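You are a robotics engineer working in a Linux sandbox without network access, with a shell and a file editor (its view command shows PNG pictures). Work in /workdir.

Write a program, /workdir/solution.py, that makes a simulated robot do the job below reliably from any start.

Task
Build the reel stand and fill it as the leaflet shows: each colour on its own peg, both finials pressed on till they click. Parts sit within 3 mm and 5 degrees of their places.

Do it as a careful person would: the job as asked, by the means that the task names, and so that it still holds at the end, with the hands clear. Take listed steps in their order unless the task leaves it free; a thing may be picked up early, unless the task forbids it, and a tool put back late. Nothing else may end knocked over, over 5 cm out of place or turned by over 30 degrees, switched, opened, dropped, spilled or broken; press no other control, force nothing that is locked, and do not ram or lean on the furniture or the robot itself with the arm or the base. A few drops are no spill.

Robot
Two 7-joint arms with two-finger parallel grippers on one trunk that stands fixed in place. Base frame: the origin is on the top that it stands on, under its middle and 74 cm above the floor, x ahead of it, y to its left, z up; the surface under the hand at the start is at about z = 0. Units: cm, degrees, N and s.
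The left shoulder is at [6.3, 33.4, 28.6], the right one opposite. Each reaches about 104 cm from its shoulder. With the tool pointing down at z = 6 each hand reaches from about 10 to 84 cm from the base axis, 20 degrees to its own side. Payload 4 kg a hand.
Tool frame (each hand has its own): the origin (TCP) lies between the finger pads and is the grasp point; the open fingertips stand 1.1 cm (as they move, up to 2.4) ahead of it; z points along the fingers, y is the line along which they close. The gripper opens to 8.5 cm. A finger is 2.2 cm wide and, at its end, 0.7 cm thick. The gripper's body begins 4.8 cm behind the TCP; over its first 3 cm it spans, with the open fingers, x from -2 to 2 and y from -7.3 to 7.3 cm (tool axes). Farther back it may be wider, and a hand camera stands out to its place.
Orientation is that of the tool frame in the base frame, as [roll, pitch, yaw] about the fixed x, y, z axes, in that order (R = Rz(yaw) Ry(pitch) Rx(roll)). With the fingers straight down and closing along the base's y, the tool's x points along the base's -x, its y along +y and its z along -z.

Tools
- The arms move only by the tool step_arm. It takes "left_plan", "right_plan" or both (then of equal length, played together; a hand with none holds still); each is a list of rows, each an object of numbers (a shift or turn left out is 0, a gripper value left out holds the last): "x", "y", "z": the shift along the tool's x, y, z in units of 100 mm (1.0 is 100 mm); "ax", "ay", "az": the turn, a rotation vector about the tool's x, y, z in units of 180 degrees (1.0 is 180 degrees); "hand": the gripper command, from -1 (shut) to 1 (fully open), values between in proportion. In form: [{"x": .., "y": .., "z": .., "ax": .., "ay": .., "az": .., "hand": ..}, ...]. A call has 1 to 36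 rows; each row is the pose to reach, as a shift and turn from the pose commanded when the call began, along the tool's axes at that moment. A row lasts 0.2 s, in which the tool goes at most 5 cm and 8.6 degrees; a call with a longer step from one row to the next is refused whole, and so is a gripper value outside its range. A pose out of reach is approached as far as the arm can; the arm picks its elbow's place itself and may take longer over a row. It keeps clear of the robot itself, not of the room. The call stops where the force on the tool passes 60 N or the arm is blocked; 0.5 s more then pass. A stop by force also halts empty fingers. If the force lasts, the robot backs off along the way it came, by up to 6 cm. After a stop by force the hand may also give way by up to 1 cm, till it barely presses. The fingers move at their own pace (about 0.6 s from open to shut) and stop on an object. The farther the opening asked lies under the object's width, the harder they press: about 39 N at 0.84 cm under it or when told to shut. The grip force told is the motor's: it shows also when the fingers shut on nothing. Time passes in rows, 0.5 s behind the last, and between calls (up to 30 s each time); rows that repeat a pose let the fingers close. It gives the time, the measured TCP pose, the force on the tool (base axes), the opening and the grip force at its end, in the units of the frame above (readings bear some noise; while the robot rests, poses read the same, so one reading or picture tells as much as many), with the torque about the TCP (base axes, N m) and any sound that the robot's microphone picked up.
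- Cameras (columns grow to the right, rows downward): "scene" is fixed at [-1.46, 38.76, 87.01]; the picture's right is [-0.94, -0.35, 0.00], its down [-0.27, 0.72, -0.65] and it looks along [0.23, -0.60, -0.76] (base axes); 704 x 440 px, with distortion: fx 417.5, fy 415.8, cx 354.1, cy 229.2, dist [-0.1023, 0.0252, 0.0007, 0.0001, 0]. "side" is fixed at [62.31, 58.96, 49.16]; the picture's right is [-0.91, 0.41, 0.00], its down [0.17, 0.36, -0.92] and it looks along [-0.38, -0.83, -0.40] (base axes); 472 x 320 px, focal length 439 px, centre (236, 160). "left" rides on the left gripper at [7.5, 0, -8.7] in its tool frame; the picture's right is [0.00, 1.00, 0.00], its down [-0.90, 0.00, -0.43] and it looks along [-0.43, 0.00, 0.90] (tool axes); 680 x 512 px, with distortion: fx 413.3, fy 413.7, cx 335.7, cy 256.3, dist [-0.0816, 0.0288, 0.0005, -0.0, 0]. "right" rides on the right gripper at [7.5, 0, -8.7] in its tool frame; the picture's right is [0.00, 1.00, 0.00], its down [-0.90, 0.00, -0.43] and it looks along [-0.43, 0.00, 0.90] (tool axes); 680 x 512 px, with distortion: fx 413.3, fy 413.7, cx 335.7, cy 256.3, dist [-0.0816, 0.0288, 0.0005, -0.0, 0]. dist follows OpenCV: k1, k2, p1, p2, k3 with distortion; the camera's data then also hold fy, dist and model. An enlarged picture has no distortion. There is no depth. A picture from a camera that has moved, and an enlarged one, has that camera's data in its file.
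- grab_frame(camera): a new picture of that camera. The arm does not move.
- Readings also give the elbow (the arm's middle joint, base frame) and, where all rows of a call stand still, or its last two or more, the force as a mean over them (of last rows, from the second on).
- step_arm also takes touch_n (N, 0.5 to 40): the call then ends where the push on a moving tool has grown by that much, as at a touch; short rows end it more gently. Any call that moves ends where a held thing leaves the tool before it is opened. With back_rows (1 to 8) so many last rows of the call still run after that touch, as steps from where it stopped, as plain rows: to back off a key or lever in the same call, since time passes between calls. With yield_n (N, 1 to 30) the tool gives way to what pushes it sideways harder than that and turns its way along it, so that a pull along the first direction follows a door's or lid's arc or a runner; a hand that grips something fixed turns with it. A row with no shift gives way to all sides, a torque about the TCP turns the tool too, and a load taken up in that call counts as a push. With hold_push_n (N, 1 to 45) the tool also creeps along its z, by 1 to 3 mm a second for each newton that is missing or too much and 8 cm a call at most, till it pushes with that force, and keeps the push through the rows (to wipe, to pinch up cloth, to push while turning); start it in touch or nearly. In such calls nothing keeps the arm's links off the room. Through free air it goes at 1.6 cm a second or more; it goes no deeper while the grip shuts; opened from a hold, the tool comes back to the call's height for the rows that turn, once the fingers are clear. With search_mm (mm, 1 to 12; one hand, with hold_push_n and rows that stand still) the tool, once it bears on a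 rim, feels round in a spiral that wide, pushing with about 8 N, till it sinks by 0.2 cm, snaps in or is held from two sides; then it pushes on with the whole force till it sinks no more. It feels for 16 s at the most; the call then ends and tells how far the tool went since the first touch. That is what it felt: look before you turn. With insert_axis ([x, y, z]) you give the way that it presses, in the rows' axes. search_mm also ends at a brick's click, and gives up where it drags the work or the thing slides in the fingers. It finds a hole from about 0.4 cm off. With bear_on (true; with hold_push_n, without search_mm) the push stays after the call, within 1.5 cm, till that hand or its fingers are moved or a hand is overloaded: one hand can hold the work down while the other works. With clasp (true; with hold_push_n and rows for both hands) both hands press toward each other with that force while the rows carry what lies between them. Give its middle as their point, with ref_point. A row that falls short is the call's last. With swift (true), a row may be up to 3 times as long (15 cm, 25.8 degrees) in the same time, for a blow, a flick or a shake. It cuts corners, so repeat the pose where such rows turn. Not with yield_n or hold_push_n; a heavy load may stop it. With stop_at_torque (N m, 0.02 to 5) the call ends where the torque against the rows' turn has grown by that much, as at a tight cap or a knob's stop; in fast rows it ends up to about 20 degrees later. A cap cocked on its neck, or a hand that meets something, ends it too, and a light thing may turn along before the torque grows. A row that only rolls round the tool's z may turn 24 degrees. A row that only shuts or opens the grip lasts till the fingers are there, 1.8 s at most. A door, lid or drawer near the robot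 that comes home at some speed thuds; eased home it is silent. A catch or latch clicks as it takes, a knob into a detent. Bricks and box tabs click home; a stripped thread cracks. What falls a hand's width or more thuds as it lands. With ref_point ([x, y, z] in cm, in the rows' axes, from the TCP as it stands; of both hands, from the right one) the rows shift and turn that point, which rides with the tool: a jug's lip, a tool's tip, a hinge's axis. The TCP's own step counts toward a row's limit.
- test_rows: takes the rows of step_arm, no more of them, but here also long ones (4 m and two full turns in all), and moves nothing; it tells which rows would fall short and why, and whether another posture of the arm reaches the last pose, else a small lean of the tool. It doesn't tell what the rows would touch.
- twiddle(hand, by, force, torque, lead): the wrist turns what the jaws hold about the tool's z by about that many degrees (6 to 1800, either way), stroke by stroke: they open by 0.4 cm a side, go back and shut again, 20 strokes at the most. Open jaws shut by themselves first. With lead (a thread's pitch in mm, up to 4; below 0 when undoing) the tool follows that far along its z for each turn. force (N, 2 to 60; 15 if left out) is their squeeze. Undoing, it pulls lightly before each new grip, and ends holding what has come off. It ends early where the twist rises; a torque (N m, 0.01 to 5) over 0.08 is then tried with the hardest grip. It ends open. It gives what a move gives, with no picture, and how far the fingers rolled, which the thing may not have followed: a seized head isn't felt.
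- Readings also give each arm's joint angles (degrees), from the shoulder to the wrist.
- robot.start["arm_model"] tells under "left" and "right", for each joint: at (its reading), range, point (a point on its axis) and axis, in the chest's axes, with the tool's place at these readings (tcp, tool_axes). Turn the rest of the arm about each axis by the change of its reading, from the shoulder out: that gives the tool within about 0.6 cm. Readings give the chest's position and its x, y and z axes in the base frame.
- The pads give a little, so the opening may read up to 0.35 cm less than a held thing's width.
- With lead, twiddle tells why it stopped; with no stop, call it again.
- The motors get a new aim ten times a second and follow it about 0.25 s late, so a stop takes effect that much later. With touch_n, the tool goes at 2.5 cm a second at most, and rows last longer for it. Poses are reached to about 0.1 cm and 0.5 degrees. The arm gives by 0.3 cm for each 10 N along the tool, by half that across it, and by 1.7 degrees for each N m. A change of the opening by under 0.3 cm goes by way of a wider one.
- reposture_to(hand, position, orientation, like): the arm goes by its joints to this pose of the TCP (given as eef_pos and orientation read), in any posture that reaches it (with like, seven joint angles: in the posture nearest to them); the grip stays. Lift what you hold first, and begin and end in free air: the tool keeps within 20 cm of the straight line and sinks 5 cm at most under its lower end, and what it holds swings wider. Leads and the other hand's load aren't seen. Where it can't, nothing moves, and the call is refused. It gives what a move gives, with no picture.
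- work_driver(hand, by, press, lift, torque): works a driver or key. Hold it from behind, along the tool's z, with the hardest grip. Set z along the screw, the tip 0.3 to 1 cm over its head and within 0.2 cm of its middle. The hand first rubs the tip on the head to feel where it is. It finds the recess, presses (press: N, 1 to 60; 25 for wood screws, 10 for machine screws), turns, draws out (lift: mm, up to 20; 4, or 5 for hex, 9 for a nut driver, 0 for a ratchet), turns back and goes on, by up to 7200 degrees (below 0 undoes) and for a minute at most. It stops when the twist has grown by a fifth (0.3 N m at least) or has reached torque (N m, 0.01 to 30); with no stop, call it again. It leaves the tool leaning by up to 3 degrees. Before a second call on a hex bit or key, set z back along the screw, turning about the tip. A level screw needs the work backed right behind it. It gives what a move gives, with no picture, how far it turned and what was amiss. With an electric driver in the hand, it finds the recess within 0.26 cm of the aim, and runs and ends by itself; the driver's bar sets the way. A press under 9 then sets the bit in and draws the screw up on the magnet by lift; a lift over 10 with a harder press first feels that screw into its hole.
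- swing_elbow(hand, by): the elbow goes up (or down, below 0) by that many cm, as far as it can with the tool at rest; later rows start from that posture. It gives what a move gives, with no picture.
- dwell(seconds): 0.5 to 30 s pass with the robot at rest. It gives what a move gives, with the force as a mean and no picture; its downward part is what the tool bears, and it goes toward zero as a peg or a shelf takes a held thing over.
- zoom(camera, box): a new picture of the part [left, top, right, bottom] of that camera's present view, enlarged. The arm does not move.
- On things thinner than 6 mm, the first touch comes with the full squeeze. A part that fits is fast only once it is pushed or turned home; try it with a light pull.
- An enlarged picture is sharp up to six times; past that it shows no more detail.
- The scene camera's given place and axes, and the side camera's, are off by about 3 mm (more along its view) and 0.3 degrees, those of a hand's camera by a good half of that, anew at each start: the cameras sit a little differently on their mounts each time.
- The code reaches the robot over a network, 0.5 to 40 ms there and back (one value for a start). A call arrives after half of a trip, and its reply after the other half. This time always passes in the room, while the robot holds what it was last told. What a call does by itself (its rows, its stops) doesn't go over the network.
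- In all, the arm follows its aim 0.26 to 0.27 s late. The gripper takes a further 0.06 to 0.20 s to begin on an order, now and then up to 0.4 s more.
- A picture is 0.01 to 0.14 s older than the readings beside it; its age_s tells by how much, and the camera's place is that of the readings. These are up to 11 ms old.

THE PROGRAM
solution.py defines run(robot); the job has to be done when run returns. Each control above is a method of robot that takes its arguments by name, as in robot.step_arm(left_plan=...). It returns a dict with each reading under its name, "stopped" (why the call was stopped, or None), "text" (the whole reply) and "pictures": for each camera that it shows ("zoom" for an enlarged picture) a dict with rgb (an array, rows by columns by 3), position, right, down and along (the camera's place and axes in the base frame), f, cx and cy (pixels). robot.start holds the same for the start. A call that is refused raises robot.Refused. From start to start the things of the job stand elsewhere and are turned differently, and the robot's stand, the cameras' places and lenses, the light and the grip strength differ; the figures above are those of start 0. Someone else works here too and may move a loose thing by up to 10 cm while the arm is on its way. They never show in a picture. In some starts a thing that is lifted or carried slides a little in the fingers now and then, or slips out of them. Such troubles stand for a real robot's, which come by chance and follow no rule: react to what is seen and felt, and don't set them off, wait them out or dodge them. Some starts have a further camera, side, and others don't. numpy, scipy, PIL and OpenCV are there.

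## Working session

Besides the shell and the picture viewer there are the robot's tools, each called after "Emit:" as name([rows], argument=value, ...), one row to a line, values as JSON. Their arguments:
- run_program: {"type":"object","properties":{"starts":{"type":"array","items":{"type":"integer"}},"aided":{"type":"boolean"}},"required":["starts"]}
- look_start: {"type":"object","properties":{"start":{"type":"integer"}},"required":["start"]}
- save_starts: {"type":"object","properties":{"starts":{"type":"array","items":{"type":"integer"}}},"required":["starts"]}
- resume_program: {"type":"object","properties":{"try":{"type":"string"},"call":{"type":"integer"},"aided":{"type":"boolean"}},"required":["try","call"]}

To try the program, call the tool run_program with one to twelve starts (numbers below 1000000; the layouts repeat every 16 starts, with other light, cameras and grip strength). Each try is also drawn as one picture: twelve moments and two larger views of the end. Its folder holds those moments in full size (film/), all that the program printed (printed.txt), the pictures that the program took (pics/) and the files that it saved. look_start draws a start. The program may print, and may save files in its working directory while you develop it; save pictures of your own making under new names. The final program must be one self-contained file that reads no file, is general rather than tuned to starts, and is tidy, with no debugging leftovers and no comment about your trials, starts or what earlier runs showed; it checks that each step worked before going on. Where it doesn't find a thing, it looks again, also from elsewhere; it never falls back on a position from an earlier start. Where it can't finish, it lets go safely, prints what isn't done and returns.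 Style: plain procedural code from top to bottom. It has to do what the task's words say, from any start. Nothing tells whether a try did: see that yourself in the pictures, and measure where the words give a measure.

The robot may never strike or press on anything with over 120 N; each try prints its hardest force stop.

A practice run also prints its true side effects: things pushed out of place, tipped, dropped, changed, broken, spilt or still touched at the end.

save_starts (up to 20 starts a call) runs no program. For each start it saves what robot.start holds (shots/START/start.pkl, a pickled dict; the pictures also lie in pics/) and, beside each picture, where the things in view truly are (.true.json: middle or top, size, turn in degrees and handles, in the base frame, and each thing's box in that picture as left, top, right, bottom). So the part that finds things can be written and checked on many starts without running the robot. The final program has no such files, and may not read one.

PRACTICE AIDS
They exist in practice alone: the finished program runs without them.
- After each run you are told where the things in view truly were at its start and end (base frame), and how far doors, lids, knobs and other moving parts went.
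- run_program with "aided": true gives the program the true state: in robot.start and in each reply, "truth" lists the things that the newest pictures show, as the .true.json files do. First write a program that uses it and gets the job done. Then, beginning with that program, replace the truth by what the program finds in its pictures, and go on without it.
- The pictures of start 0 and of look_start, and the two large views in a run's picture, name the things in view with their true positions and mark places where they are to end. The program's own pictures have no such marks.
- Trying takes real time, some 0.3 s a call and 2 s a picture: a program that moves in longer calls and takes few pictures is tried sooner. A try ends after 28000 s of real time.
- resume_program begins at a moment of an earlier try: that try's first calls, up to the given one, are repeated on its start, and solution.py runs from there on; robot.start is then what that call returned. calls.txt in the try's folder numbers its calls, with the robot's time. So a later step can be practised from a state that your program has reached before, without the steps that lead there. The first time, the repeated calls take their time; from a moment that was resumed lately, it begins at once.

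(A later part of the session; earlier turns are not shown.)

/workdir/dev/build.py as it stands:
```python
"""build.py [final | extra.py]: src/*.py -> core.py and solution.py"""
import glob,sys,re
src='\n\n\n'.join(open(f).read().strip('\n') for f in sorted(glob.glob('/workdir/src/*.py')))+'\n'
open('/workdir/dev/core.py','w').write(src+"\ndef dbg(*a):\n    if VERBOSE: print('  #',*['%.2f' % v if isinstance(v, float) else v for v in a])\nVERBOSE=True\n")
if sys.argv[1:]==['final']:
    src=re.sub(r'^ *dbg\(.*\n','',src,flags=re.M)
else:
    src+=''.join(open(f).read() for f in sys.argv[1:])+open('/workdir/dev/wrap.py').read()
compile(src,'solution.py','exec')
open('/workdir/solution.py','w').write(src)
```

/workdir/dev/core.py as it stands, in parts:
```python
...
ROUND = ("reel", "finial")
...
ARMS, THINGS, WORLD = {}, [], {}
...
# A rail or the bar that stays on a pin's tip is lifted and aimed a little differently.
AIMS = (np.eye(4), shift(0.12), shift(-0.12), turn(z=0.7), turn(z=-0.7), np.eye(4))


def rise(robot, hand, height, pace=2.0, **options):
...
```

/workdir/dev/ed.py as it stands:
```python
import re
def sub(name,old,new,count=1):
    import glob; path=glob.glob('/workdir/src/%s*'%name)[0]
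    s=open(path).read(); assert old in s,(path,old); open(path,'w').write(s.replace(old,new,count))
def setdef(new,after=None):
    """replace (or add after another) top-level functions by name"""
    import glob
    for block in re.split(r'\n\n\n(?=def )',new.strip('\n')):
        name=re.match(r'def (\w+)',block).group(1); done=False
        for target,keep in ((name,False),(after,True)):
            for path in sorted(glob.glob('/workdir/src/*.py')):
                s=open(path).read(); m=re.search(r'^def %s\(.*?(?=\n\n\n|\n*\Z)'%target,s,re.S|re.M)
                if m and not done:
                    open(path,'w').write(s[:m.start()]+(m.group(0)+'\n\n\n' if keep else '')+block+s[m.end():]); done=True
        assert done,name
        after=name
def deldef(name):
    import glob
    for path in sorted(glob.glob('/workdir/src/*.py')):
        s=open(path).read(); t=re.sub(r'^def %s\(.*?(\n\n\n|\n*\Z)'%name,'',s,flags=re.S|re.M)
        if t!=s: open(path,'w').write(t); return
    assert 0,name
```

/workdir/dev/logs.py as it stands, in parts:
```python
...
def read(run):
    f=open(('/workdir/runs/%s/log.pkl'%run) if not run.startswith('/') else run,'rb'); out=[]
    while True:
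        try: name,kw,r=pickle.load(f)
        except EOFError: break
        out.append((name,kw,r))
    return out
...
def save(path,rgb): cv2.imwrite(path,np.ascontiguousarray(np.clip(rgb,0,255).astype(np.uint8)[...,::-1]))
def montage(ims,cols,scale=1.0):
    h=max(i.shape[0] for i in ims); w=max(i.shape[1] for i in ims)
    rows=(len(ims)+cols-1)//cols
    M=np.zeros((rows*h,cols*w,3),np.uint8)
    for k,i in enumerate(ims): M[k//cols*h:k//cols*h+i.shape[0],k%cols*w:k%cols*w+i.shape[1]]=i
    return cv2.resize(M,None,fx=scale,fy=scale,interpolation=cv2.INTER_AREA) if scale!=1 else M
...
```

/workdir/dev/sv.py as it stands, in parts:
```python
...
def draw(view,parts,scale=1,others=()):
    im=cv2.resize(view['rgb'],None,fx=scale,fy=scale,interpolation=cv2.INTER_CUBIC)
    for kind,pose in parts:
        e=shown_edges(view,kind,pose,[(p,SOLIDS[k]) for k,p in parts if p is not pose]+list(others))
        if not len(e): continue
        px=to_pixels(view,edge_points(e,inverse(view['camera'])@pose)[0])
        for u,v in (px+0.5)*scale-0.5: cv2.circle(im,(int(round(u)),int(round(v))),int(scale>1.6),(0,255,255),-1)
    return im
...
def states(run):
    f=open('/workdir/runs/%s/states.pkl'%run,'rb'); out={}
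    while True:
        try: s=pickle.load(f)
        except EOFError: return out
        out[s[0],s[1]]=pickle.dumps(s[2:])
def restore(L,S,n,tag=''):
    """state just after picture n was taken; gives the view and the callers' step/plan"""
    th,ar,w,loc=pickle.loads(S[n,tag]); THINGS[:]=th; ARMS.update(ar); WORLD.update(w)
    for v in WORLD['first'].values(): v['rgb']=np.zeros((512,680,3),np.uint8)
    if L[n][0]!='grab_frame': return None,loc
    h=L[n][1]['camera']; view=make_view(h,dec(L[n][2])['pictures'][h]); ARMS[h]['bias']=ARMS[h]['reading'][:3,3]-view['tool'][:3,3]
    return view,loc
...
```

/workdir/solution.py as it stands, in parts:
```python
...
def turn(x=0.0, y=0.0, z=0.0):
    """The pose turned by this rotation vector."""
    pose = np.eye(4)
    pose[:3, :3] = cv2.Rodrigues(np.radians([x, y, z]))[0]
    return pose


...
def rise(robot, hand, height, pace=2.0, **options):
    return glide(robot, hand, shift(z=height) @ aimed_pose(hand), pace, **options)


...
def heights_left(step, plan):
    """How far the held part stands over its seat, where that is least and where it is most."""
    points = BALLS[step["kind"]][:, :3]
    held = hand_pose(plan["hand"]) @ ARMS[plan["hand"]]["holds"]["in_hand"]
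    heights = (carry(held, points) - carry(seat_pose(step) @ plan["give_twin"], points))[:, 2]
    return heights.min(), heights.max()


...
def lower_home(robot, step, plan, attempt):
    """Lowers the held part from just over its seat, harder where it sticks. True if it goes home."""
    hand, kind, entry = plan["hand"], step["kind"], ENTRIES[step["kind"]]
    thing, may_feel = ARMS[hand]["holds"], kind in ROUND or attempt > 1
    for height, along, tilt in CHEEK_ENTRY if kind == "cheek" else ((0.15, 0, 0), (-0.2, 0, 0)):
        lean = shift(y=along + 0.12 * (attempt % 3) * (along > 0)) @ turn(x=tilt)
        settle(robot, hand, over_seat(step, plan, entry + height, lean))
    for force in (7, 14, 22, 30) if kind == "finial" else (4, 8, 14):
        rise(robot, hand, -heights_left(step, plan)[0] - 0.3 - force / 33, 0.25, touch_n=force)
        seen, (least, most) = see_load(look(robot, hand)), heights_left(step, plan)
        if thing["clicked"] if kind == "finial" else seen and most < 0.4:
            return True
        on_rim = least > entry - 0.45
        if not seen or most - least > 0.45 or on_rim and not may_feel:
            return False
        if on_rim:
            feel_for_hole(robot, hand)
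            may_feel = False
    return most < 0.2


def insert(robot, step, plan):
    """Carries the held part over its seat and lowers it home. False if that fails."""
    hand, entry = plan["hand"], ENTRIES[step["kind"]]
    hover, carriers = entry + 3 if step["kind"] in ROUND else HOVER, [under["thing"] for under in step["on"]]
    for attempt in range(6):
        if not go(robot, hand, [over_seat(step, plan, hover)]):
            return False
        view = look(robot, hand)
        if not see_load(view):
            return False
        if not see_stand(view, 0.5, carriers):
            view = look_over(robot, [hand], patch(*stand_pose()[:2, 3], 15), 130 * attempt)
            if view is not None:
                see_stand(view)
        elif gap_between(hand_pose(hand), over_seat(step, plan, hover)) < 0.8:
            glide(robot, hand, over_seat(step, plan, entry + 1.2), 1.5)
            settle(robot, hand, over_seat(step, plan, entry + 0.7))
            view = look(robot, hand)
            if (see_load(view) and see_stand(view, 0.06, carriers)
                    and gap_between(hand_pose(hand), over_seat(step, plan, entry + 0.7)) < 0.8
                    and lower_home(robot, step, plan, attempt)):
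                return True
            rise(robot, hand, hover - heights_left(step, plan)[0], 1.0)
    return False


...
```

```bash
cd /workdir/dev; python3 tr.py 025_start3411 1350 1396 -c | grep -v way | cut -c1-150; python3 tr.py 025_start3411 1560 1590 | grep -v way | tail -16| cut -c1-150; cat > t94.py <<'E'
from vw import *
run='025_start3411'
L,S=read(run),states(run); ims=[]
for n in (1410,1424,1433):
    v,_=restore(L,S,n)
    nxt=[k for k in sorted(S) if k>(n,'')]; THINGS[:]=pickle.loads(S[nxt[0]])[0]
    th=[t for t in THINGS if t['state']=='held'][0]
    im=draw(v,[(th['kind'],v['tool']@th['in_hand'])]+[(t['kind'],t['pose']) for t in THINGS if t['state']=='placed' and t['kind'] not in ROUND],2)
    ims.append(im[0:1024,340:1020])
save('/workdir/view/p.png',cv2.resize(montage(ims,3),None,fx=.75,fy=.75,interpolation=cv2.INTER_AREA))
E
python3 t94.py
```

```text
1350 # stand [0.05 -0.02 -0.11] -0.19 [0. 0. 0.01 0.02] 0.72 947
1350 # stand [0.04 -0.02 -0.11] -0.19 [0. 0. 0.01 0.02] 0.71 947
1350 # stand [4.94 2.85 -0.22] 90.64 [0.01 0.01 0.03 0.04] 0.18 1192
1350 # found bar [45.36 2.78 0.08] [-0. -0.01 1.] 0.83
1350 # lettering 0.26
1350 # STEP top bar right ('right' 0) [45.37 2.78] None
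1368 # gripped bar 0.94 53
1379 # load [-0.01 0. 0.04 0.07 -0.09 -0.21] 0.57 True 0.76 123 0
1379 # stand [-0.04 -0.08 0.07] -0.36 [0.01 0.01 0.02 0.04] 0.69 183
1383 # load [0. -0. 0. -0. -0. -0.] 0.73 False 0.73 123 0
1383 # stand [-0.02 0.05 0.04] -0.00 [0.01 0.01 0.01 0.06] 0.73 121
1388 # load [0. -0. -0. 0.17 -0. -0.15] 0.69 True 0.73 123 0
1388 # left 2.46 2.54 False
1391 # load [-0.01 -0. -0.01 0.02 0.03 -0.21] 0.49 True 0.73 106 0
1391 # left -0.18 -0.17 False
1395 # stand [0.04 0.05 0.03] 0.29 [0.02 0. 0.02 0.02] 0.82 373
1395 # seated top bar [-0. -0.02 -0.07] [-0.14 -0. -0.] -0.04 [0. 0. 0.] 0.96 109
1395 # STEP left finial right ('right' 1) [30.17 -41.51] None
1577 # carrier [0. -0.03] -0.01 0.76 122
1578 t2535 glide l p[37.73 8.04 22.07] F[-0.3 0.0 -0.7] w2.10 g32 
1579 t2536 settle/settle l p[37.73 8.03 21.53] F[-0.7 0.0 0.1] w2.10 g32 
1581 # load [-0. -0. -0. 0. -0. -0.] 0.84 False 0.84 57 0
1581 # stand [-0. 0.01 -0.01] -0.01 [0.01 0.01 0.01 0.03] 0.93 338
1581 # carrier [0. -0.] -0.06 0.84 112
1582 t2539 settle/settle l p[37.69 8.06 20.97] F[-0.1 0.0 0.3] w2.10 g32 
1583 t2539 settle/settle l p[37.68 8.06 20.63] F[0.4 0.1 -0.7] w2.10 g32 
1584 t2542 glide l p[37.69 8.03 19.56] F[-1.0 0.2 1.9] w2.10 g31 ['heard: snap' "TOUCH"]
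1586 # load [-0. 0. -0. 0. 0. -0.] 0.92 False 0.92 43 0
1586 # left -0.18 -0.18 True
1587 t2545 set_opening l p[37.7 8.03 19.56] F[-0.5 -0.3 -1.0] w3.77 g0 
1588 t2548 glide l p[37.66 8.02 28.58] F[-0.3 0.0 -0.2] w3.77 g0 
1590 # stand [-0.02 0.01 0.03] 0.01 [0.01 0.01 0.02 0.04] 0.91 379
1590 # seated left finial [0.01 -0.05 -0.2] [0. 0. 0.] -0.20 [0. 0. 0.] 0.95 60
1590 # STEP right finial left ('left' 3) [16.57 -42.05] None
```

View /workdir/view/p.png

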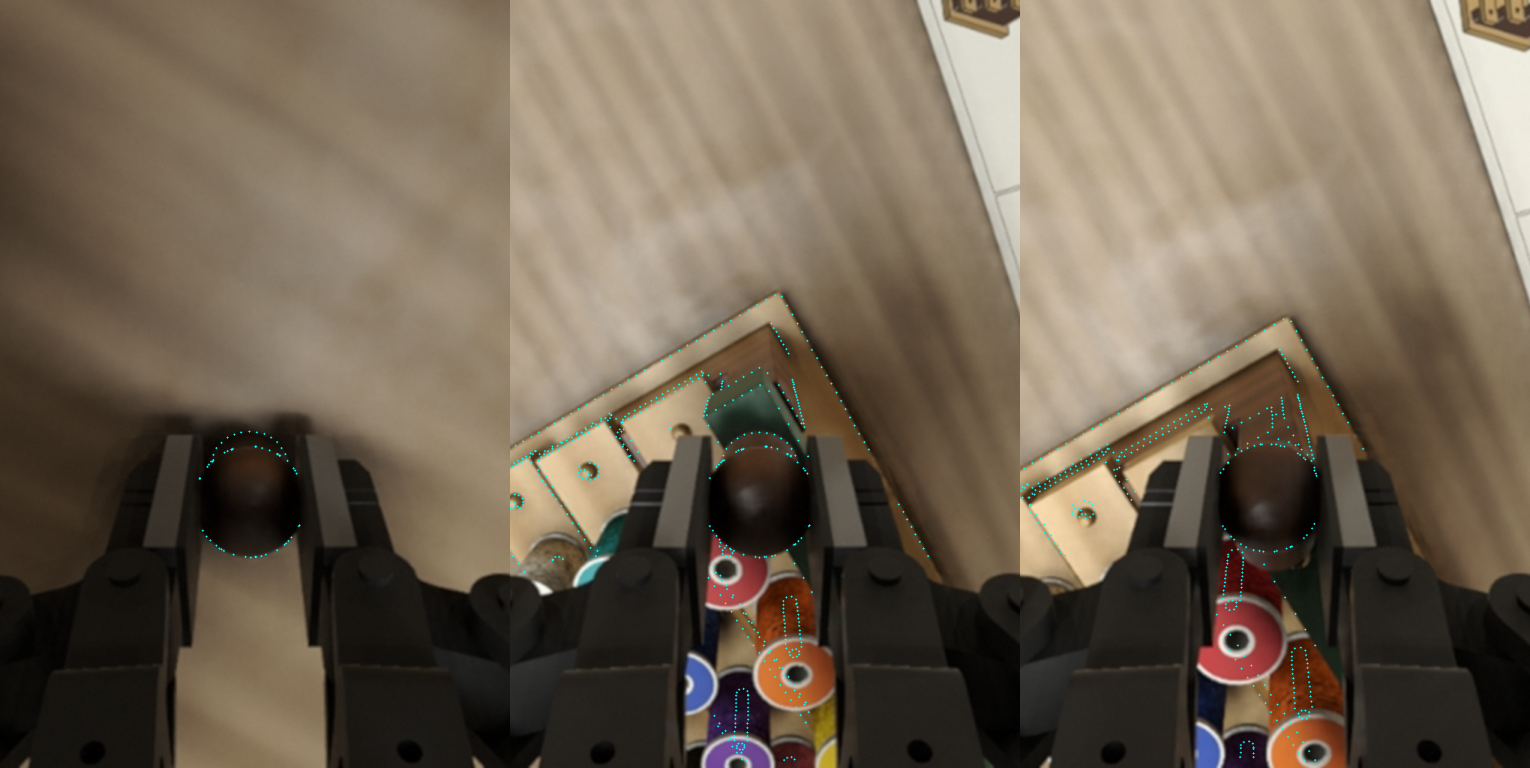

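```bash
cd /workdir/dev; ls ../runs | sed 's/_start.*//' | uniq -c | tr '\n' ' '; echo; R=$(cd ../runs; for d in 01[2-9]_* 02[0-9]_*; do [ -f $d/trace.txt ] && echo $d; done); python3 st.py $R > /tmp/all.txt 2>/tmp/err.txt; tail -2 /tmp/err.txt; awk '/^==/{r=$2} /feel/{print r, $0}' /tmp/all.txt | cut -c1-260; echo; cat ../runs/01[2-9]_*/trace.txt ../runs/02*/trace.txt | grep -c "# seated .* finial"
```

```text
      1 002       1 003       1 004       1 005       1 006       2 007      12 008       4 009       1 010       1 011       3 012       6 013       4 014       6 015       8 016       8 017       4 018      12 019      12 020       1 021       6 022      12 023      10 024      10 025       1 026 
       ~~~~~^^^
ValueError: could not convert string to float: '-0.05]'

123
```

```bash
cd /workdir/dev; rm -f /tmp/all.txt; for d in $(cd ../runs; ls -d 01[2-9]_* 02[0-9]_*); do [ -f ../runs/$d/trace.txt ] && grep -q feel_for_hole ../runs/$d/trace.txt && python3 st.py $d >> /tmp/all.txt 2>/dev/null; done; awk '/^==/{r=$2} /feel/{print r, $0}' /tmp/all.txt | cut -c1-240; grep -c feel_for_hole ../runs/*/trace.txt | grep -v ':0'
```

```text
015_start11 1258 right fin r6: L0.49>0.66(0.12,13)@1282 L0.54>0.76(0.13,9)@1286 L0.65>0.72(0.05,3)@1291 <1.11 1.11> feel L0.59>0.64(0.10,6)@1295 <0.00 0.00 click> S-0.10/0.98/55 o o o
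015_start5 165 bottom rai r0: L0.57>0.68(0.15,1)@191 L0.18>0.62(0.51,13)@200 <-3.48 1.77> L0.21>0.63(0.37,4)@205 L0.12>0.60(0.18,13)@214 <-3.57 1.80> L0.05>0.52(0.68,13)@228 <-3.26 1.98> L0.47>0.50(0.06,0)@233 L0.50>0.50(0.00,0)@237 L0.20>0
016_start115 955 top bar r1: L0.45>0.70(1.04,2)@974 L0.69>0.78(0.49,1)@978 L0.73>0.87(0.20,1)@987 <1.77 1.88> L0.44>0.83(0.11,3)@990 <0.95 1.89> L0.71>0.75(0.30,1)@995 st0.59/275@999 <1.81 2.15> L0.49>0.74(0.10,3)@1007 <0.69 2.41> L0.46>0.6
016_start115 1060 left fin r1: L0.71>0.77(0.03,4)@1094 <0.91 0.91> feel L0.64>0.72(0.37,10)@1098 <0.15 0.17 click> st0.33/493@1102 S-0.14/0.84/59
016_start115 1102 right fin r6: ?fin0.24 f:fin0.75 st0.33/701@1131 <1.00 1.00> feel L0.33>0.60(0.62,8)@1140 <-0.20 -0.20 click> S-0.19/1.00/51 o st0.38/862@1162 o o st0.28/1209@1176
018_start138 356 yellow ree l0: L0.51>0.61(0.15,3)@382 <3.20 3.24> feel L0.33>0.70(0.13,1)@395 <0.03 0.06> S0.06/0.91/130
024_start3308 1084 top bar l0: <3.07 3.11> <3.09 3.13> <3.09 3.09> feel L0.15>0.67(0.11,7)@1142 <0.45 3.10> st0.52/229@1147
024_start3308 1972 right fin l3: L0.74>0.89(0.08,2)@2006 <0.88 0.88> feel L0.88>0.92(0.02,3)@2010 <-0.14 -0.14 click> S-0.26/0.97/60 o o o
025_start3411 1395 left fin r1: <0.89 0.89> feel L0.26>0.67(0.38,12)@1433 <-0.58 -0.56> L0.41>0.74(0.41,4)@1436 <-0.54 -0.51> L0.42>0.58(0.63,11)@1439 <-1.93 -1.85> thud S-0.01/0.33/70 o o o f:fin0.83
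025_start3414 1216 pink ree r0: <2.91 2.92> feel <-0.25 -0.23> S0.07/0.94/147
../runs/013_start13/trace.txt:1
../runs/014_start2/trace.txt:6
../runs/014_start7/trace.txt:2
../runs/015_start11/trace.txt:1
../runs/015_start5/trace.txt:1
../runs/016_start115/trace.txt:3
../runs/018_start138/trace.txt:1
../runs/024_start3308/trace.txt:2
../runs/025_start3411/trace.txt:1
../runs/025_start3414/trace.txt:1
```

```bash
cd /workdir/dev; cat ../runs/01[6-9]_*/trace.txt ../runs/02*/trace.txt | grep "# left" | awk '$5=="False" && $4<-0.3' | sort | uniq -c | head -20; cat > /tmp/e.py <<'E'
from ed import *
sub('70','''        if not seen or most - least > 0.45 or on_rim and not may_feel:
''','''        if not seen or most - least > 0.45 or most < TOO_LOW or on_rim and not may_feel:
''')
sub('70','''            rise(robot, hand, hover - heights_left(step, plan)[0], 1.0)
    return False
''','''            least, most = heights_left(step, plan)
            rise(robot, hand, hover - least, 1.0)
            if most < TOO_LOW:
                return False
    return False
''')
sub('70','''turn(z=-0.7), np.eye(4))
''','''turn(z=-0.7), np.eye(4))
TOO_LOW = -0.45  # A part that seems this far under its seat without being home has tipped over in the fingers.
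''')
E
PYTHONPATH=. python3 /tmp/e.py; cd ..; python3 dev/build.py final; grep -c dbg solution.py; awk 'length>120' solution.py; python3 -m pyflakes solution.py 2>&1 | head; wc -l solution.py; cp solution.py dev/sol_027.py; cp -r src dev/src_027
```

```text
      1    # left -0.54 -0.51 False
      1    # left -0.58 -0.56 False
      1    # left -0.60 -0.43 False
      1    # left -1.93 -1.85 False
0
python3.13: No module named pyflakes
1892 solution.py
```

Emit:
run_program(starts=[52002,52003,52004,52005,52006,52007,52008,52009,52010,52011,52012,52013])

```text
start 52002: the program ran to its end; ended at 3448 s after 1862 calls; force stops 0; side effects: none; picture: runs/027_start52002/film.png
truly, at the start (base frame, cm): reel stand base middle [30.9, 6.4, 0.9], turned -81.0 degrees; stepped cheek middle [24.7, -10.1, 8.4], turned -88.0 degrees; stepped cheek middle [31.4, -18.8, 8.4], turned -91.0 degrees; peg rail middle [33.1, 25.1, 2.2], turned -2.0 degrees; peg rail middle [31.3, 31.9, 2.2], turned -3.0 degrees; peg rail middle [30.3, 38.1, 2.2], turned -1.0 degrees; white thread reel middle [45.9, -31.3, 2.2], turned 89.0 degrees; grey thread reel middle [38.9, -38.8, 2.2], turned -85.0 degrees; brown thread reel middle [6.8, -7.7, 2.2], turned -23.0 degrees; black thread reel middle [35.5, -46.8, 2.2], turned -159.0 degrees; teal thread reel middle [56.8, -21.7, 2.2], turned 166.0 degrees; blue thread reel middle [32.8, -25.8, 2.2], turned 31.0 degrees; purple thread reel middle [37.4, -12.6, 2.2], turned 104.0 degrees; pink thread reel middle [20.6, -31.6, 2.2], turned 141.0 degrees; red thread reel middle [63.3, -20.8, 2.2], turned 25.0 degrees; orange thread reel middle [11.6, -13.1, 2.2], turned -173.0 degrees
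truly, at the end (base frame, cm): reel stand base middle [30.5, 6.2, 0.9], turned -82.0 degrees; stepped cheek middle [32.0, -4.2, 9.4], turned -82.0 degrees; stepped cheek middle [29.0, 16.7, 9.4], turned -82.0 degrees; peg rail middle [53.1, 6.6, 2.2], turned -89.0 degrees; peg rail middle [24.5, 5.4, 5.8], turned -82.0 degrees; peg rail middle [29.5, 6.1, 8.3], turned -82.0 degrees; white thread reel middle [45.9, -31.3, 2.2], turned 89.0 degrees; grey thread reel middle [38.9, -38.8, 2.2], turned -85.0 degrees; brown thread reel middle [6.8, -7.7, 2.2], turned -23.0 degrees; black thread reel middle [35.5, -46.8, 2.2], turned -159.0 degrees; teal thread reel middle [58.0, -27.3, 2.2], turned 118.0 degrees; blue thread reel middle [32.8, -25.8, 2.2], turned 31.0 degrees; purple thread reel middle [37.4, -12.6, 2.2], turned 104.0 degrees; pink thread reel middle [20.6, -31.6, 2.2], turned 141.0 degrees; orange thread reel middle [11.6, -13.1, 2.2], turned -173.0 degrees; yellow thread reel middle [14.8, -30.1, 2.2], turned 53.0 degrees
Not done: top rail, red reel, orange reel, yellow reel, green reel, teal reel, blue reel, purple reel, pink reel, white reel, grey reel, brown reel, black reel, top bar, left finial, right finial.

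start 52003: the program ran to its end; ended at 2926 s after 1848 calls; force stops 0; side effects: none; picture: runs/027_start52003/film.png
truly, at the start (base frame, cm): reel stand base middle [30.4, -2.6, 0.9], turned -90.0 degrees; stepped cheek middle [35.5, -19.7, 8.4], turned -97.0 degrees; stepped cheek middle [22.6, -27.6, 8.4], turned -81.0 degrees; peg rail middle [30.6, 13.7, 2.2], turned 0.0 degrees; peg rail middle [28.4, 22.3, 2.2], turned 12.0 degrees; peg rail middle [30.2, 36.4, 2.2], turned -170.0 degrees; white thread reel middle [56.9, -28.7, 2.2], turned -17.0 degrees; grey thread reel middle [35.2, -29.4, 2.2], turned -39.0 degrees; brown thread reel middle [6.2, -14.9, 2.2], turned 110.0 degrees; black thread reel middle [57.5, -42.8, 2.2], turned -174.0 degrees; teal thread reel middle [46.2, -54.5, 2.2], turned -10.0 degrees; blue thread reel middle [41.0, -27.8, 2.2], turned -45.0 degrees; purple thread reel middle [16.8, -35.4, 2.2], turned 88.0 degrees; pink thread reel middle [14.9, -16.4, 2.2], turned 109.0 degrees; red thread reel middle [23.4, -39.9, 2.2], turned -92.0 degrees; orange thread reel middle [27.3, -48.7, 2.2], turned 17.0 degrees
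truly, at the end (base frame, cm): reel stand base middle [30.4, -2.4, 0.9], turned -90.0 degrees; stepped cheek middle [30.3, 8.1, 9.4], turned -90.0 degrees; stepped cheek middle [30.5, -12.9, 9.4], turned -90.0 degrees; peg rail middle [34.4, -2.4, 10.8], turned -89.0 degrees; peg rail middle [29.4, -2.4, 8.3], turned -89.0 degrees; peg rail middle [24.4, -2.5, 5.8], turned 90.0 degrees; white thread reel middle [24.4, 4.4, 7.0], turned 43.0 degrees; grey thread reel middle [24.4, -0.2, 7.0], turned -129.0 degrees; brown thread reel middle [24.4, -4.8, 7.0], turned -115.0 degrees; black thread reel middle [24.4, -9.5, 7.0], turned -114.0 degrees; teal thread reel middle [29.3, 4.5, 9.5], turned 20.0 degrees; blue thread reel middle [29.4, -0.2, 9.5], turned -30.0 degrees; purple thread reel middle [29.4, -4.7, 9.5], turned -77.0 degrees; pink thread reel middle [29.5, -9.4, 9.5], turned 35.0 degrees; red thread reel middle [34.3, 4.4, 12.0], turned -106.0 degrees; orange thread reel middle [34.4, -0.1, 12.0], turned -12.0 degrees
The reel stand is built and filled.

start 52004: the program ran to its end; ended at 1650 s after 1180 calls; force stops 0; side effects: none; picture: runs/027_start52004/film.png
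truly, at the start (base frame, cm): reel stand base middle [24.8, -34.1, 0.9], turned -79.0 degrees; stepped cheek middle [28.4, -52.0, 8.4], turned -95.0 degrees; stepped cheek middle [28.6, -57.1, 8.4], turned -90.0 degrees; peg rail middle [35.9, -15.9, 2.2], turned 3.0 degrees; peg rail middle [54.1, -9.1, 2.2], turned -177.0 degrees; peg rail middle [18.8, 2.1, 2.2], turned -169.0 degrees; white thread reel middle [32.4, -83.2, 2.2], turned 64.0 degrees; grey thread reel middle [47.1, -74.7, 2.2], turned 31.0 degrees; brown thread reel middle [41.7, -45.4, 2.2], turned 94.0 degrees; black thread reel middle [47.8, -58.8, 2.2], turned 142.0 degrees; teal thread reel middle [11.2, -83.4, 2.2], turned -106.0 degrees; blue thread reel middle [1.5, -63.9, 2.2], turned -113.0 degrees; purple thread reel middle [26.2, -73.9, 2.2], turned -149.0 degrees; pink thread reel middle [42.5, -54.0, 2.2], turned 176.0 degrees; red thread reel middle [41.3, -64.9, 2.2], turned -160.0 degrees; orange thread reel middle [29.6, -63.5, 2.2], turned 91.0 degrees
truly, at the end (base frame, cm): reel stand base middle [24.7, -34.1, 0.9], turned -79.0 degrees; stepped cheek middle [22.7, -23.9, 9.4], turned 101.0 degrees; stepped cheek middle [26.8, -44.4, 9.4], turned 101.0 degrees; peg rail middle [30.7, -33.0, 5.8], turned -79.0 degrees; peg rail middle [20.9, -34.9, 10.8], turned 101.0 degrees; peg rail middle [25.7, -34.0, 8.3], turned 101.0 degrees; white thread reel middle [32.0, -39.7, 7.0], turned 60.0 degrees; grey thread reel middle [31.1, -35.2, 7.0], turned 117.0 degrees; brown thread reel middle [30.2, -30.7, 7.0], turned 61.0 degrees; black thread reel middle [29.3, -26.1, 7.0], turned 63.0 degrees; teal thread reel middle [27.1, -40.7, 9.5], turned -80.0 degrees; blue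 thread reel middle [26.1, -36.2, 9.5], turned -42.0 degrees; purple thread reel middle [25.3, -31.7, 9.5], turned -108.0 degrees; pink thread reel middle [24.4, -27.1, 9.5], turned -113.0 degrees; red thread reel middle [22.3, -41.7, 12.0], turned -118.0 degrees; orange thread reel middle [21.3, -37.3, 12.0], turned 72.0 degrees
The reel stand is built and filled.

start 52005: the program ran to its end; ended at 1918 s after 1270 calls; force stops 0; side effects: none; picture: runs/027_start52005/film.png
truly, at the start (base frame, cm): reel stand base middle [29.2, 4.4, 0.9], turned -94.0 degrees; stepped cheek middle [28.1, -12.8, 8.4], turned -86.0 degrees; stepped cheek middle [28.2, -18.5, 8.4], turned -91.0 degrees; peg rail middle [27.7, 21.6, 2.2], turned 0.0 degrees; peg rail middle [31.5, 29.2, 2.2], turned 5.0 degrees; peg rail middle [30.5, 37.6, 2.2], turned 3.0 degrees; white thread reel middle [47.9, -37.2, 2.2], turned 51.0 degrees; grey thread reel middle [43.2, -12.7, 2.2], turned 93.0 degrees; brown thread reel middle [23.9, -29.2, 2.2], turned 44.0 degrees; black thread reel middle [57.0, -31.6, 2.2], turned 141.0 degrees; teal thread reel middle [54.5, -20.2, 2.2], turned 143.0 degrees; blue thread reel middle [30.9, -24.1, 2.2], turned 92.0 degrees; purple thread reel middle [13.7, -26.1, 2.2], turned 61.0 degrees; pink thread reel middle [11.9, -3.5, 2.2], turned 144.0 degrees; red thread reel middle [12.3, -12.2, 2.2], turned -14.0 degrees; orange thread reel middle [30.6, -35.0, 2.2], turned 137.0 degrees
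truly, at the end (base frame, cm): reel stand base middle [29.2, 4.4, 0.9], turned -94.0 degrees; stepped cheek middle [28.5, -6.2, 9.4], turned -94.0 degrees; stepped cheek middle [30.0, 14.9, 9.4], turned -94.0 degrees; peg rail middle [33.2, 4.1, 10.8], turned -94.0 degrees; peg rail middle [28.2, 4.4, 8.3], turned 86.0 degrees; peg rail middle [23.2, 4.8, 5.8], turned -94.0 degrees; white thread reel middle [23.8, 11.7, 7.0], turned 62.0 degrees; grey thread reel middle [23.4, 7.1, 7.0], turned -121.0 degrees; brown thread reel middle [23.1, 2.5, 7.0], turned 84.0 degrees; black thread reel middle [22.7, -2.1, 7.0], turned -149.0 degrees; teal thread reel middle [28.8, 11.4, 9.5], turned 140.0 degrees; blue thread reel middle [28.4, 6.8, 9.5], turned -60.0 degrees; purple thread reel middle [28.1, 2.2, 9.5], turned -138.0 degrees; pink thread reel middle [27.8, -2.4, 9.5], turned 154.0 degrees; red thread reel middle [33.7, 10.9, 12.0], turned -23.0 degrees; orange thread reel middle [33.4, 6.4, 12.0], turned -31.0 degrees
A part slipped out of the left hand at the step: left cheek.
A part slipped out of the left hand at the step: middle rail.
The reel stand is built and filled.

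start 52006: the program ran to its end; ended at 1920 s after 1300 calls; force stops 0; side effects: none; picture: runs/027_start52006/film.png
truly, at the start (base frame, cm): reel stand base middle [26.7, -31.1, 0.9], turned 92.0 degrees; stepped cheek middle [32.9, -47.5, 8.4], turned -90.0 degrees; stepped cheek middle [28.3, -52.8, 8.4], turned -100.0 degrees; peg rail middle [25.3, -10.2, 2.2], turned 2.0 degrees; peg rail middle [36.9, -3.7, 2.2], turned 4.0 degrees; peg rail middle [29.1, 4.6, 2.2], turned 10.0 degrees; white thread reel middle [16.8, -60.1, 2.2], turned 94.0 degrees; grey thread reel middle [11.9, -64.7, 2.2], turned -66.0 degrees; brown thread reel middle [48.9, -30.1, 2.2], turned 16.0 degrees; black thread reel middle [56.9, -61.4, 2.2], turned -108.0 degrees; teal thread reel middle [51.4, -62.0, 2.2], turned 16.0 degrees; blue thread reel middle [33.7, -76.3, 2.2], turned -71.0 degrees; purple thread reel middle [32.6, -59.2, 2.2], turned -128.0 degrees; pink thread reel middle [40.9, -60.9, 2.2], turned 101.0 degrees; red thread reel middle [5.1, -65.9, 2.2], turned 66.0 degrees; orange thread reel middle [26.0, -62.7, 2.2], turned 85.0 degrees
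truly, at the end (base frame, cm): reel stand base middle [26.8, -31.1, 0.9], turned 92.0 degrees; stepped cheek middle [26.5, -20.6, 9.4], turned 92.0 degrees; stepped cheek middle [27.1, -41.6, 9.4], turned 92.0 degrees; peg rail middle [22.8, -31.2, 10.8], turned -89.0 degrees; peg rail middle [27.8, -31.0, 8.3], turned 92.0 degrees; peg rail middle [32.9, -30.9, 5.8], turned 92.0 degrees; white thread reel middle [33.1, -37.8, 7.0], turned 170.0 degrees; grey thread reel middle [33.0, -33.2, 7.0], turned 31.0 degrees; brown thread reel middle [32.8, -28.7, 7.0], turned 47.0 degrees; black thread reel middle [32.6, -24.0, 7.0], turned 85.0 degrees; teal thread reel middle [27.9, -37.9, 9.5], turned -133.0 degrees; blue thread reel middle [27.8, -33.3, 9.5], turned 126.0 degrees; purple thread reel middle [27.7, -28.6, 9.5], turned 174.0 degrees; pink thread reel middle [27.6, -24.1, 9.5], turned -167.0 degrees; red thread reel middle [22.9, -38.0, 12.0], turned 172.0 degrees; orange thread reel middle [22.8, -33.5, 12.0], turned 102.0 degrees
A part slipped out of the right hand at the step: grey reel.
A part slipped out of the right hand at the step: black reel.
The reel stand is built and filled.

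start 52007: the program ran to its end; ended at 6731 s after 2968 calls; force stops 0; side effects: none; picture: runs/027_start52007/film.png
truly, at the start (base frame, cm): reel stand base middle [25.6, -34.3, 0.9], turned -99.0 degrees; stepped cheek middle [30.0, -52.0, 8.4], turned -93.0 degrees; stepped cheek middle [31.4, -57.3, 8.4], turned -85.0 degrees; peg rail middle [32.4, -15.2, 2.2], turned 1.0 degrees; peg rail middle [30.9, -8.6, 2.2], turned 1.0 degrees; peg rail middle [49.0, -0.9, 2.2], turned 170.0 degrees; white thread reel middle [13.2, -61.9, 2.2], turned 128.0 degrees; grey thread reel middle [26.3, -67.8, 2.2], turned 48.0 degrees; brown thread reel middle [39.8, -77.6, 2.2], turned 127.0 degrees; black thread reel middle [45.3, -79.6, 2.2], turned 178.0 degrees; teal thread reel middle [6.8, -48.7, 2.2], turned -179.0 degrees; blue thread reel middle [33.8, -84.9, 2.2], turned 148.0 degrees; purple thread reel middle [26.7, -73.8, 2.2], turned 52.0 degrees; pink thread reel middle [10.3, -78.8, 2.2], turned 66.0 degrees; red thread reel middle [38.3, -64.6, 2.2], turned -2.0 degrees; orange thread reel middle [42.4, -71.1, 2.2], turned 86.0 degrees
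truly, at the end (base frame, cm): reel stand base middle [25.5, -34.3, 0.9], turned -100.0 degrees; stepped cheek middle [27.2, -24.0, 9.4], turned 80.0 degrees; stepped cheek middle [23.6, -45.2, 9.4], turned 80.0 degrees; peg rail middle [32.4, -15.2, 2.2], turned 1.0 degrees; peg rail middle [30.9, -8.6, 2.2], turned 1.0 degrees; peg rail middle [31.8, -35.0, 7.9], turned 81.0 degrees; white thread reel middle [13.2, -61.9, 2.2], turned 128.0 degrees; grey thread reel middle [26.3, -67.8, 2.2], turned 48.0 degrees; brown thread reel middle [39.8, -77.6, 2.2], turned 127.0 degrees; black thread reel middle [45.2, -80.7, 2.2], turned 176.0 degrees; teal thread reel middle [6.8, -48.7, 2.2], turned -179.0 degrees; blue thread reel middle [33.8, -84.9, 2.2], turned 148.0 degrees; purple thread reel middle [26.7, -73.8, 2.2], turned 52.0 degrees; pink thread reel middle [10.3, -78.8, 2.2], turned 66.0 degrees; red thread reel middle [38.3, -64.6, 2.2], turned -2.0 degrees; orange thread reel middle [41.8, -71.7, 2.2], turned 85.0 degrees
Not done: bottom rail, middle rail, top rail, red reel, orange reel, yellow reel, green reel, teal reel, blue reel, purple reel, pink reel, white reel, grey reel, brown reel, black reel, top bar, left finial, right finial.

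start 52008: the program ran to its end; ended at 1559 s after 1099 calls; force stops 0; side effects: none; picture: runs/027_start52008/film.png
truly, at the start (base frame, cm): reel stand base middle [25.0, 8.1, 0.9], turned -167.0 degrees; stepped cheek middle [31.1, -10.0, 8.4], turned -101.0 degrees; stepped cheek middle [30.5, -16.7, 8.4], turned -90.0 degrees; peg rail middle [29.5, 24.5, 2.2], turned 1.0 degrees; peg rail middle [34.8, 31.2, 2.2], turned -2.0 degrees; peg rail middle [37.5, 38.0, 2.2], turned 1.0 degrees; white thread reel middle [41.5, -23.9, 2.2], turned -87.0 degrees; grey thread reel middle [39.3, -38.9, 2.2], turned -40.0 degrees; brown thread reel middle [47.1, -25.4, 2.2], turned -73.0 degrees; black thread reel middle [9.7, -14.9, 2.2], turned 11.0 degrees; teal thread reel middle [18.3, -31.2, 2.2], turned -79.0 degrees; blue thread reel middle [15.4, -23.4, 2.2], turned -168.0 degrees; purple thread reel middle [63.4, -27.4, 2.2], turned 62.0 degrees; pink thread reel middle [28.8, -37.5, 2.2], turned 135.0 degrees; red thread reel middle [19.1, -37.2, 2.2], turned -162.0 degrees; orange thread reel middle [31.4, -26.3, 2.2], turned 146.0 degrees
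truly, at the end (base frame, cm): reel stand base middle [25.0, 8.1, 0.9], turned -167.0 degrees; stepped cheek middle [35.3, 10.4, 9.4], turned 13.0 degrees; stepped cheek middle [14.8, 5.7, 9.4], turned 13.0 degrees; peg rail middle [24.2, 12.0, 10.8], turned -167.0 degrees; peg rail middle [25.4, 7.0, 8.3], turned 13.0 degrees; peg rail middle [26.4, 2.2, 5.8], turned 13.0 degrees; white thread reel middle [19.6, 0.6, 7.0], turned -14.0 degrees; grey thread reel middle [24.1, 1.7, 7.0], turned 108.0 degrees; brown thread reel middle [28.6, 2.7, 7.0], turned -15.0 degrees; black thread reel middle [33.1, 3.7, 7.0], turned -81.0 degrees; teal thread reel middle [18.6, 5.5, 9.5], turned -127.0 degrees; blue thread reel middle [23.1, 6.5, 9.5], turned 114.0 degrees; purple thread reel middle [27.7, 7.5, 9.5], turned 131.0 degrees; pink thread reel middle [32.1, 8.6, 9.5], turned 128.0 degrees; red thread reel middle [17.5, 10.5, 12.0], turned -163.0 degrees; orange thread reel middle [22.0, 11.5, 12.0], turned 39.0 degrees
The reel stand is built and filled.

start 52009: the program ran to its end; ended at 2218 s after 1431 calls; force stops 0; side effects: none; picture: runs/027_start52009/film.png
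truly, at the start (base frame, cm): reel stand base middle [28.9, 1.2, 0.9], turned -3.0 degrees; stepped cheek middle [32.8, -11.9, 8.4], turned -87.0 degrees; stepped cheek middle [29.2, -16.3, 8.4], turned -93.0 degrees; peg rail middle [22.7, 20.4, 2.2], turned 175.0 degrees; peg rail middle [31.8, 29.6, 2.2], turned -4.0 degrees; peg rail middle [28.5, 38.1, 2.2], turned -170.0 degrees; white thread reel middle [24.3, -27.1, 2.2], turned 44.0 degrees; grey thread reel middle [18.6, -31.5, 2.2], turned 121.0 degrees; brown thread reel middle [35.6, -33.8, 2.2], turned -88.0 degrees; black thread reel middle [58.6, -19.7, 2.2], turned 129.0 degrees; teal thread reel middle [44.4, -22.8, 2.2], turned 37.0 degrees; blue thread reel middle [38.9, -27.5, 2.2], turned 21.0 degrees; purple thread reel middle [48.0, -12.6, 2.2], turned -139.0 degrees; pink thread reel middle [52.7, -19.2, 2.2], turned -53.0 degrees; red thread reel middle [15.9, -41.3, 2.2], turned 128.0 degrees; orange thread reel middle [35.1, -40.1, 2.2], turned 179.0 degrees
truly, at the end (base frame, cm): reel stand base middle [28.9, 1.2, 0.9], turned -3.0 degrees; stepped cheek middle [39.4, 0.7, 9.4], turned -3.0 degrees; stepped cheek middle [18.4, 1.8, 9.4], turned -3.0 degrees; peg rail middle [29.1, 5.2, 10.8], turned 177.0 degrees; peg rail middle [28.7, -4.8, 5.8], turned -3.0 degrees; peg rail middle [28.8, 0.2, 8.3], turned 177.0 degrees; white thread reel middle [21.7, -4.5, 7.0], turned 56.0 degrees; grey thread reel middle [26.4, -4.8, 7.0], turned 152.0 degrees; brown thread reel middle [30.9, -4.9, 7.0], turned 14.0 degrees; black thread reel middle [35.6, -5.2, 7.0], turned 171.0 degrees; teal thread reel middle [22.0, 0.6, 9.5], turned 94.0 degrees; blue thread reel middle [26.5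, 0.4, 9.5], turned 123.0 degrees; purple thread reel middle [31.1, 0.1, 9.5], turned 170.0 degrees; pink thread reel middle [35.6, -0.2, 9.5], turned 11.0 degrees; red thread reel middle [22.2, 5.5, 12.0], turned 114.0 degrees; orange thread reel middle [26.9, 5.3, 12.0], turned -110.0 degrees
A part slipped out of the left hand at the step: left cheek.
A part slipped out of the left hand at the step: orange reel.
A part slipped out of the right hand at the step: purple reel.
A part slipped out of the left hand at the step: grey reel.
A part slipped out of the right hand at the step: top bar.
The reel stand is built and filled.

start 52010: the program ran to its end; ended at 1770 s after 1173 calls; force stops 0; side effects: none; picture: runs/027_start52010/film.png
truly, at the start (base frame, cm): reel stand base middle [34.9, 17.1, 0.9], turned -85.0 degrees; stepped cheek middle [26.3, -0.9, 8.4], turned -104.0 degrees; stepped cheek middle [27.5, -10.8, 8.4], turned -115.0 degrees; peg rail middle [36.1, 34.1, 2.2], turned -2.0 degrees; peg rail middle [39.2, 56.0, 2.2], turned 5.0 degrees; peg rail middle [22.2, 42.7, 2.2], turned -169.0 degrees; white thread reel middle [10.0, -22.3, 2.2], turned 65.0 degrees; grey thread reel middle [6.5, -12.8, 2.2], turned -135.0 degrees; brown thread reel middle [38.9, -26.9, 2.2], turned -7.0 degrees; black thread reel middle [43.0, -16.7, 2.2], turned -117.0 degrees; teal thread reel middle [44.5, -32.5, 2.2], turned -6.0 degrees; blue thread reel middle [52.6, -16.7, 2.2], turned -94.0 degrees; purple thread reel middle [33.8, -25.3, 2.2], turned 178.0 degrees; pink thread reel middle [6.5, 10.3, 2.2], turned 127.0 degrees; red thread reel middle [18.9, 10.1, 2.2], turned -25.0 degrees; orange thread reel middle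 [65.5, -18.7, 2.2], turned -70.0 degrees
truly, at the end (base frame, cm): reel stand base middle [28.7, 21.2, 0.9], turned -60.0 degrees; stepped cheek middle [23.3, 30.2, 9.4], turned -59.0 degrees; stepped cheek middle [34.0, 12.1, 9.4], turned -60.0 degrees; peg rail middle [32.1, 23.1, 10.8], turned -60.0 degrees; peg rail middle [23.5, 18.1, 5.8], turned -59.0 degrees; peg rail middle [27.9, 20.6, 8.3], turned 120.0 degrees; white thread reel middle [20.0, 24.0, 7.0], turned -129.0 degrees; grey thread reel middle [22.3, 20.0, 7.0], turned -45.0 degrees; brown thread reel middle [24.7, 16.1, 7.0], turned -21.0 degrees; black thread reel middle [27.0, 12.1, 7.0], turned -71.0 degrees; teal thread reel middle [24.4, 26.6, 9.5], turned 25.0 degrees; blue thread reel middle [26.7, 22.6, 9.5], turned -108.0 degrees; purple thread reel middle [29.1, 18.7, 9.5], turned 88.0 degrees; pink thread reel middle [31.4, 14.7, 9.5], turned 7.0 degrees; red thread reel middle [28.6, 29.0, 12.0], turned -70.0 degrees; orange thread reel middle [30.9, 25.1, 12.0], turned -54.0 degrees
The reel stand is built and filled.

start 52011: the program ran to its end; ended at 1694 s after 1147 calls; force stops 0; side effects: none; picture: runs/027_start52011/film.png
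truly, at the start (base frame, cm): reel stand base middle [26.1, -0.5, 0.9], turned -86.0 degrees; stepped cheek middle [23.1, -18.0, 8.4], turned -92.0 degrees; stepped cheek middle [25.5, -21.7, 8.4], turned -90.0 degrees; peg rail middle [27.8, 18.1, 2.2], turned 6.0 degrees; peg rail middle [28.0, 25.6, 2.2], turned 0.0 degrees; peg rail middle [30.0, 32.3, 2.2], turned 4.0 degrees; white thread reel middle [41.9, -21.0, 2.2], turned 149.0 degrees; grey thread reel middle [41.5, -29.0, 2.2], turned -144.0 degrees; brown thread reel middle [27.2, -50.2, 2.2], turned 67.0 degrees; black thread reel middle [7.9, -15.6, 2.2], turned 6.0 degrees; teal thread reel middle [26.6, -31.8, 2.2], turned -53.0 degrees; blue thread reel middle [1.9, -43.2, 2.2], turned -80.0 degrees; purple thread reel middle [32.6, -26.8, 2.2], turned 28.0 degrees; pink thread reel middle [2.7, -18.0, 2.2], turned 164.0 degrees; red thread reel middle [12.3, -24.6, 2.2], turned -43.0 degrees; orange thread reel middle [10.5, -8.9, 2.2], turned -59.0 degrees
truly, at the end (base frame, cm): reel stand base middle [26.1, -0.5, 0.9], turned -86.0 degrees; stepped cheek middle [25.4, 9.9, 9.4], turned -86.0 degrees; stepped cheek middle [26.8, -11.0, 9.4], turned -86.0 degrees; peg rail middle [30.1, -0.3, 10.8], turned 94.0 degrees; peg rail middle [25.1, -0.6, 8.3], turned -86.0 degrees; peg rail middle [20.1, -1.0, 5.8], turned -86.0 degrees; white thread reel middle [19.7, 5.9, 7.0], turned 153.0 degrees; grey thread reel middle [19.9, 1.3, 7.0], turned -110.0 degrees; brown thread reel middle [20.3, -3.3, 7.0], turned 175.0 degrees; black thread reel middle [20.5, -7.8, 7.0], turned 85.0 degrees; teal thread reel middle [24.7, 6.2, 9.5], turned -49.0 degrees; blue thread reel middle [24.9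, 1.7, 9.5], turned -152.0 degrees; purple thread reel middle [25.3, -3.0, 9.5], turned -148.0 degrees; pink thread reel middle [25.5, -7.5, 9.5], turned -116.0 degrees; red thread reel middle [29.5, 6.5, 12.0], turned 158.0 degrees; orange thread reel middle [29.9, 1.9, 12.0], turned -25.0 degrees
A part slipped out of the left hand at the step: green reel.
The reel stand is built and filled.

start 52012: the program ran to its end; ended at 1948 s after 1283 calls; force stops 0; side effects: none; picture: runs/027_start52012/film.png
truly, at the start (base frame, cm): reel stand base middle [24.9, 10.9, 0.9], turned -86.0 degrees; stepped cheek middle [27.2, -6.0, 8.4], turned -89.0 degrees; stepped cheek middle [28.0, -11.0, 8.4], turned -82.0 degrees; peg rail middle [24.2, 29.1, 2.2], turned 2.0 degrees; peg rail middle [23.8, 37.4, 2.2], turned -1.0 degrees; peg rail middle [26.4, 45.3, 2.2], turned 167.0 degrees; white thread reel middle [10.3, -6.0, 2.2], turned -114.0 degrees; grey thread reel middle [28.5, -23.0, 2.2], turned 94.0 degrees; brown thread reel middle [21.7, -36.5, 2.2], turned -2.0 degrees; black thread reel middle [5.3, 10.9, 2.2], turned 155.0 degrees; teal thread reel middle [28.0, -28.1, 2.2], turned -27.0 degrees; blue thread reel middle [44.3, -12.4, 2.2], turned -110.0 degrees; purple thread reel middle [35.9, -32.3, 2.2], turned -2.0 degrees; pink thread reel middle [34.4, -17.3, 2.2], turned 158.0 degrees; red thread reel middle [24.9, -17.2, 2.2], turned -166.0 degrees; orange thread reel middle [0.2, -22.2, 2.2], turned -52.0 degrees
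truly, at the end (base frame, cm): reel stand base middle [24.9, 10.9, 0.9], turned -86.0 degrees; stepped cheek middle [24.1, 21.3, 9.4], turned -86.0 degrees; stepped cheek middle [25.6, 0.4, 9.4], turned -86.0 degrees; peg rail middle [19.0, 10.4, 5.8], turned -86.0 degrees; peg rail middle [28.9, 11.2, 10.8], turned -86.0 degrees; peg rail middle [23.9, 10.8, 8.3], turned 94.0 degrees; white thread reel middle [18.5, 17.3, 7.0], turned -80.0 degrees; grey thread reel middle [18.8, 12.8, 7.0], turned -141.0 degrees; brown thread reel middle [19.1, 8.2, 7.0], turned 167.0 degrees; black thread reel middle [19.5, 3.5, 7.0], turned 10.0 degrees; teal thread reel middle [23.4, 17.7, 9.5], turned 38.0 degrees; blue thread reel middle [23.7, 13.1, 9.5], turned -91.0 degrees; purple thread reel middle [24.1, 8.5, 9.5], turned 108.0 degrees; pink thread reel middle [24.3, 3.9, 9.5], turned 87.0 degrees; red thread reel middle [28.4, 18.0, 12.0], turned -87.0 degrees; orange thread reel middle [28.8, 13.5, 12.0], turned 162.0 degrees
The reel stand is built and filled.

start 52013: the program ran to its end; ended at 1586 s after 1115 calls; force stops 0; side effects: none; picture: runs/027_start52013/film.png
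truly, at the start (base frame, cm): reel stand base middle [21.3, 6.3, 0.9], turned -6.0 degrees; stepped cheek middle [33.7, -9.0, 8.4], turned -102.0 degrees; stepped cheek middle [31.0, -15.5, 8.4], turned -87.0 degrees; peg rail middle [25.2, 23.9, 2.2], turned -3.0 degrees; peg rail middle [31.0, 29.9, 2.2], turned -1.0 degrees; peg rail middle [28.7, 42.1, 2.2], turned -21.0 degrees; white thread reel middle [33.0, -28.7, 2.2], turned -60.0 degrees; grey thread reel middle [7.6, -14.4, 2.2], turned -38.0 degrees; brown thread reel middle [63.1, -21.0, 2.2], turned 43.0 degrees; black thread reel middle [22.4, -44.9, 2.2], turned -40.0 degrees; teal thread reel middle [41.6, -36.3, 2.2], turned -35.0 degrees; blue thread reel middle [24.5, -29.5, 2.2], turned 39.0 degrees; purple thread reel middle [53.3, -28.9, 2.2], turned 54.0 degrees; pink thread reel middle [51.7, -36.0, 2.2], turned -85.0 degrees; red thread reel middle [49.0, -17.1, 2.2], turned 41.0 degrees; orange thread reel middle [17.9, -29.6, 2.2], turned 29.0 degrees
truly, at the end (base frame, cm): reel stand base middle [21.4, 6.4, 0.9], turned -6.0 degrees; stepped cheek middle [31.8, 5.3, 9.4], turned -6.0 degrees; stepped cheek middle [10.9, 7.5, 9.4], turned -6.0 degrees; peg rail middle [21.9, 10.3, 10.8], turned -6.0 degrees; peg rail middle [21.3, 5.4, 8.3], turned -6.0 degrees; peg rail middle [20.7, 0.5, 5.8], turned -6.0 degrees; white thread reel middle [13.9, 1.3, 7.0], turned -81.0 degrees; grey thread reel middle [18.4, 0.7, 7.0], turned -134.0 degrees; brown thread reel middle [23.0, 0.3, 7.0], turned 81.0 degrees; black thread reel middle [27.6, -0.2, 7.0], turned -92.0 degrees; teal thread reel middle [14.5, 6.1, 9.5], turned 48.0 degrees; blue thread reel middle [19.0, 5.7, 9.5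], turned -26.0 degrees; purple thread reel middle [23.6, 5.2, 9.5], turned 139.0 degrees; pink thread reel middle [28.1, 4.7, 9.5], turned 44.0 degrees; red thread reel middle [15.0, 10.9, 12.0], turned 20.0 degrees; orange thread reel middle [19.6, 10.4, 12.0], turned -22.0 degrees
The reel stand is built and filled.
```

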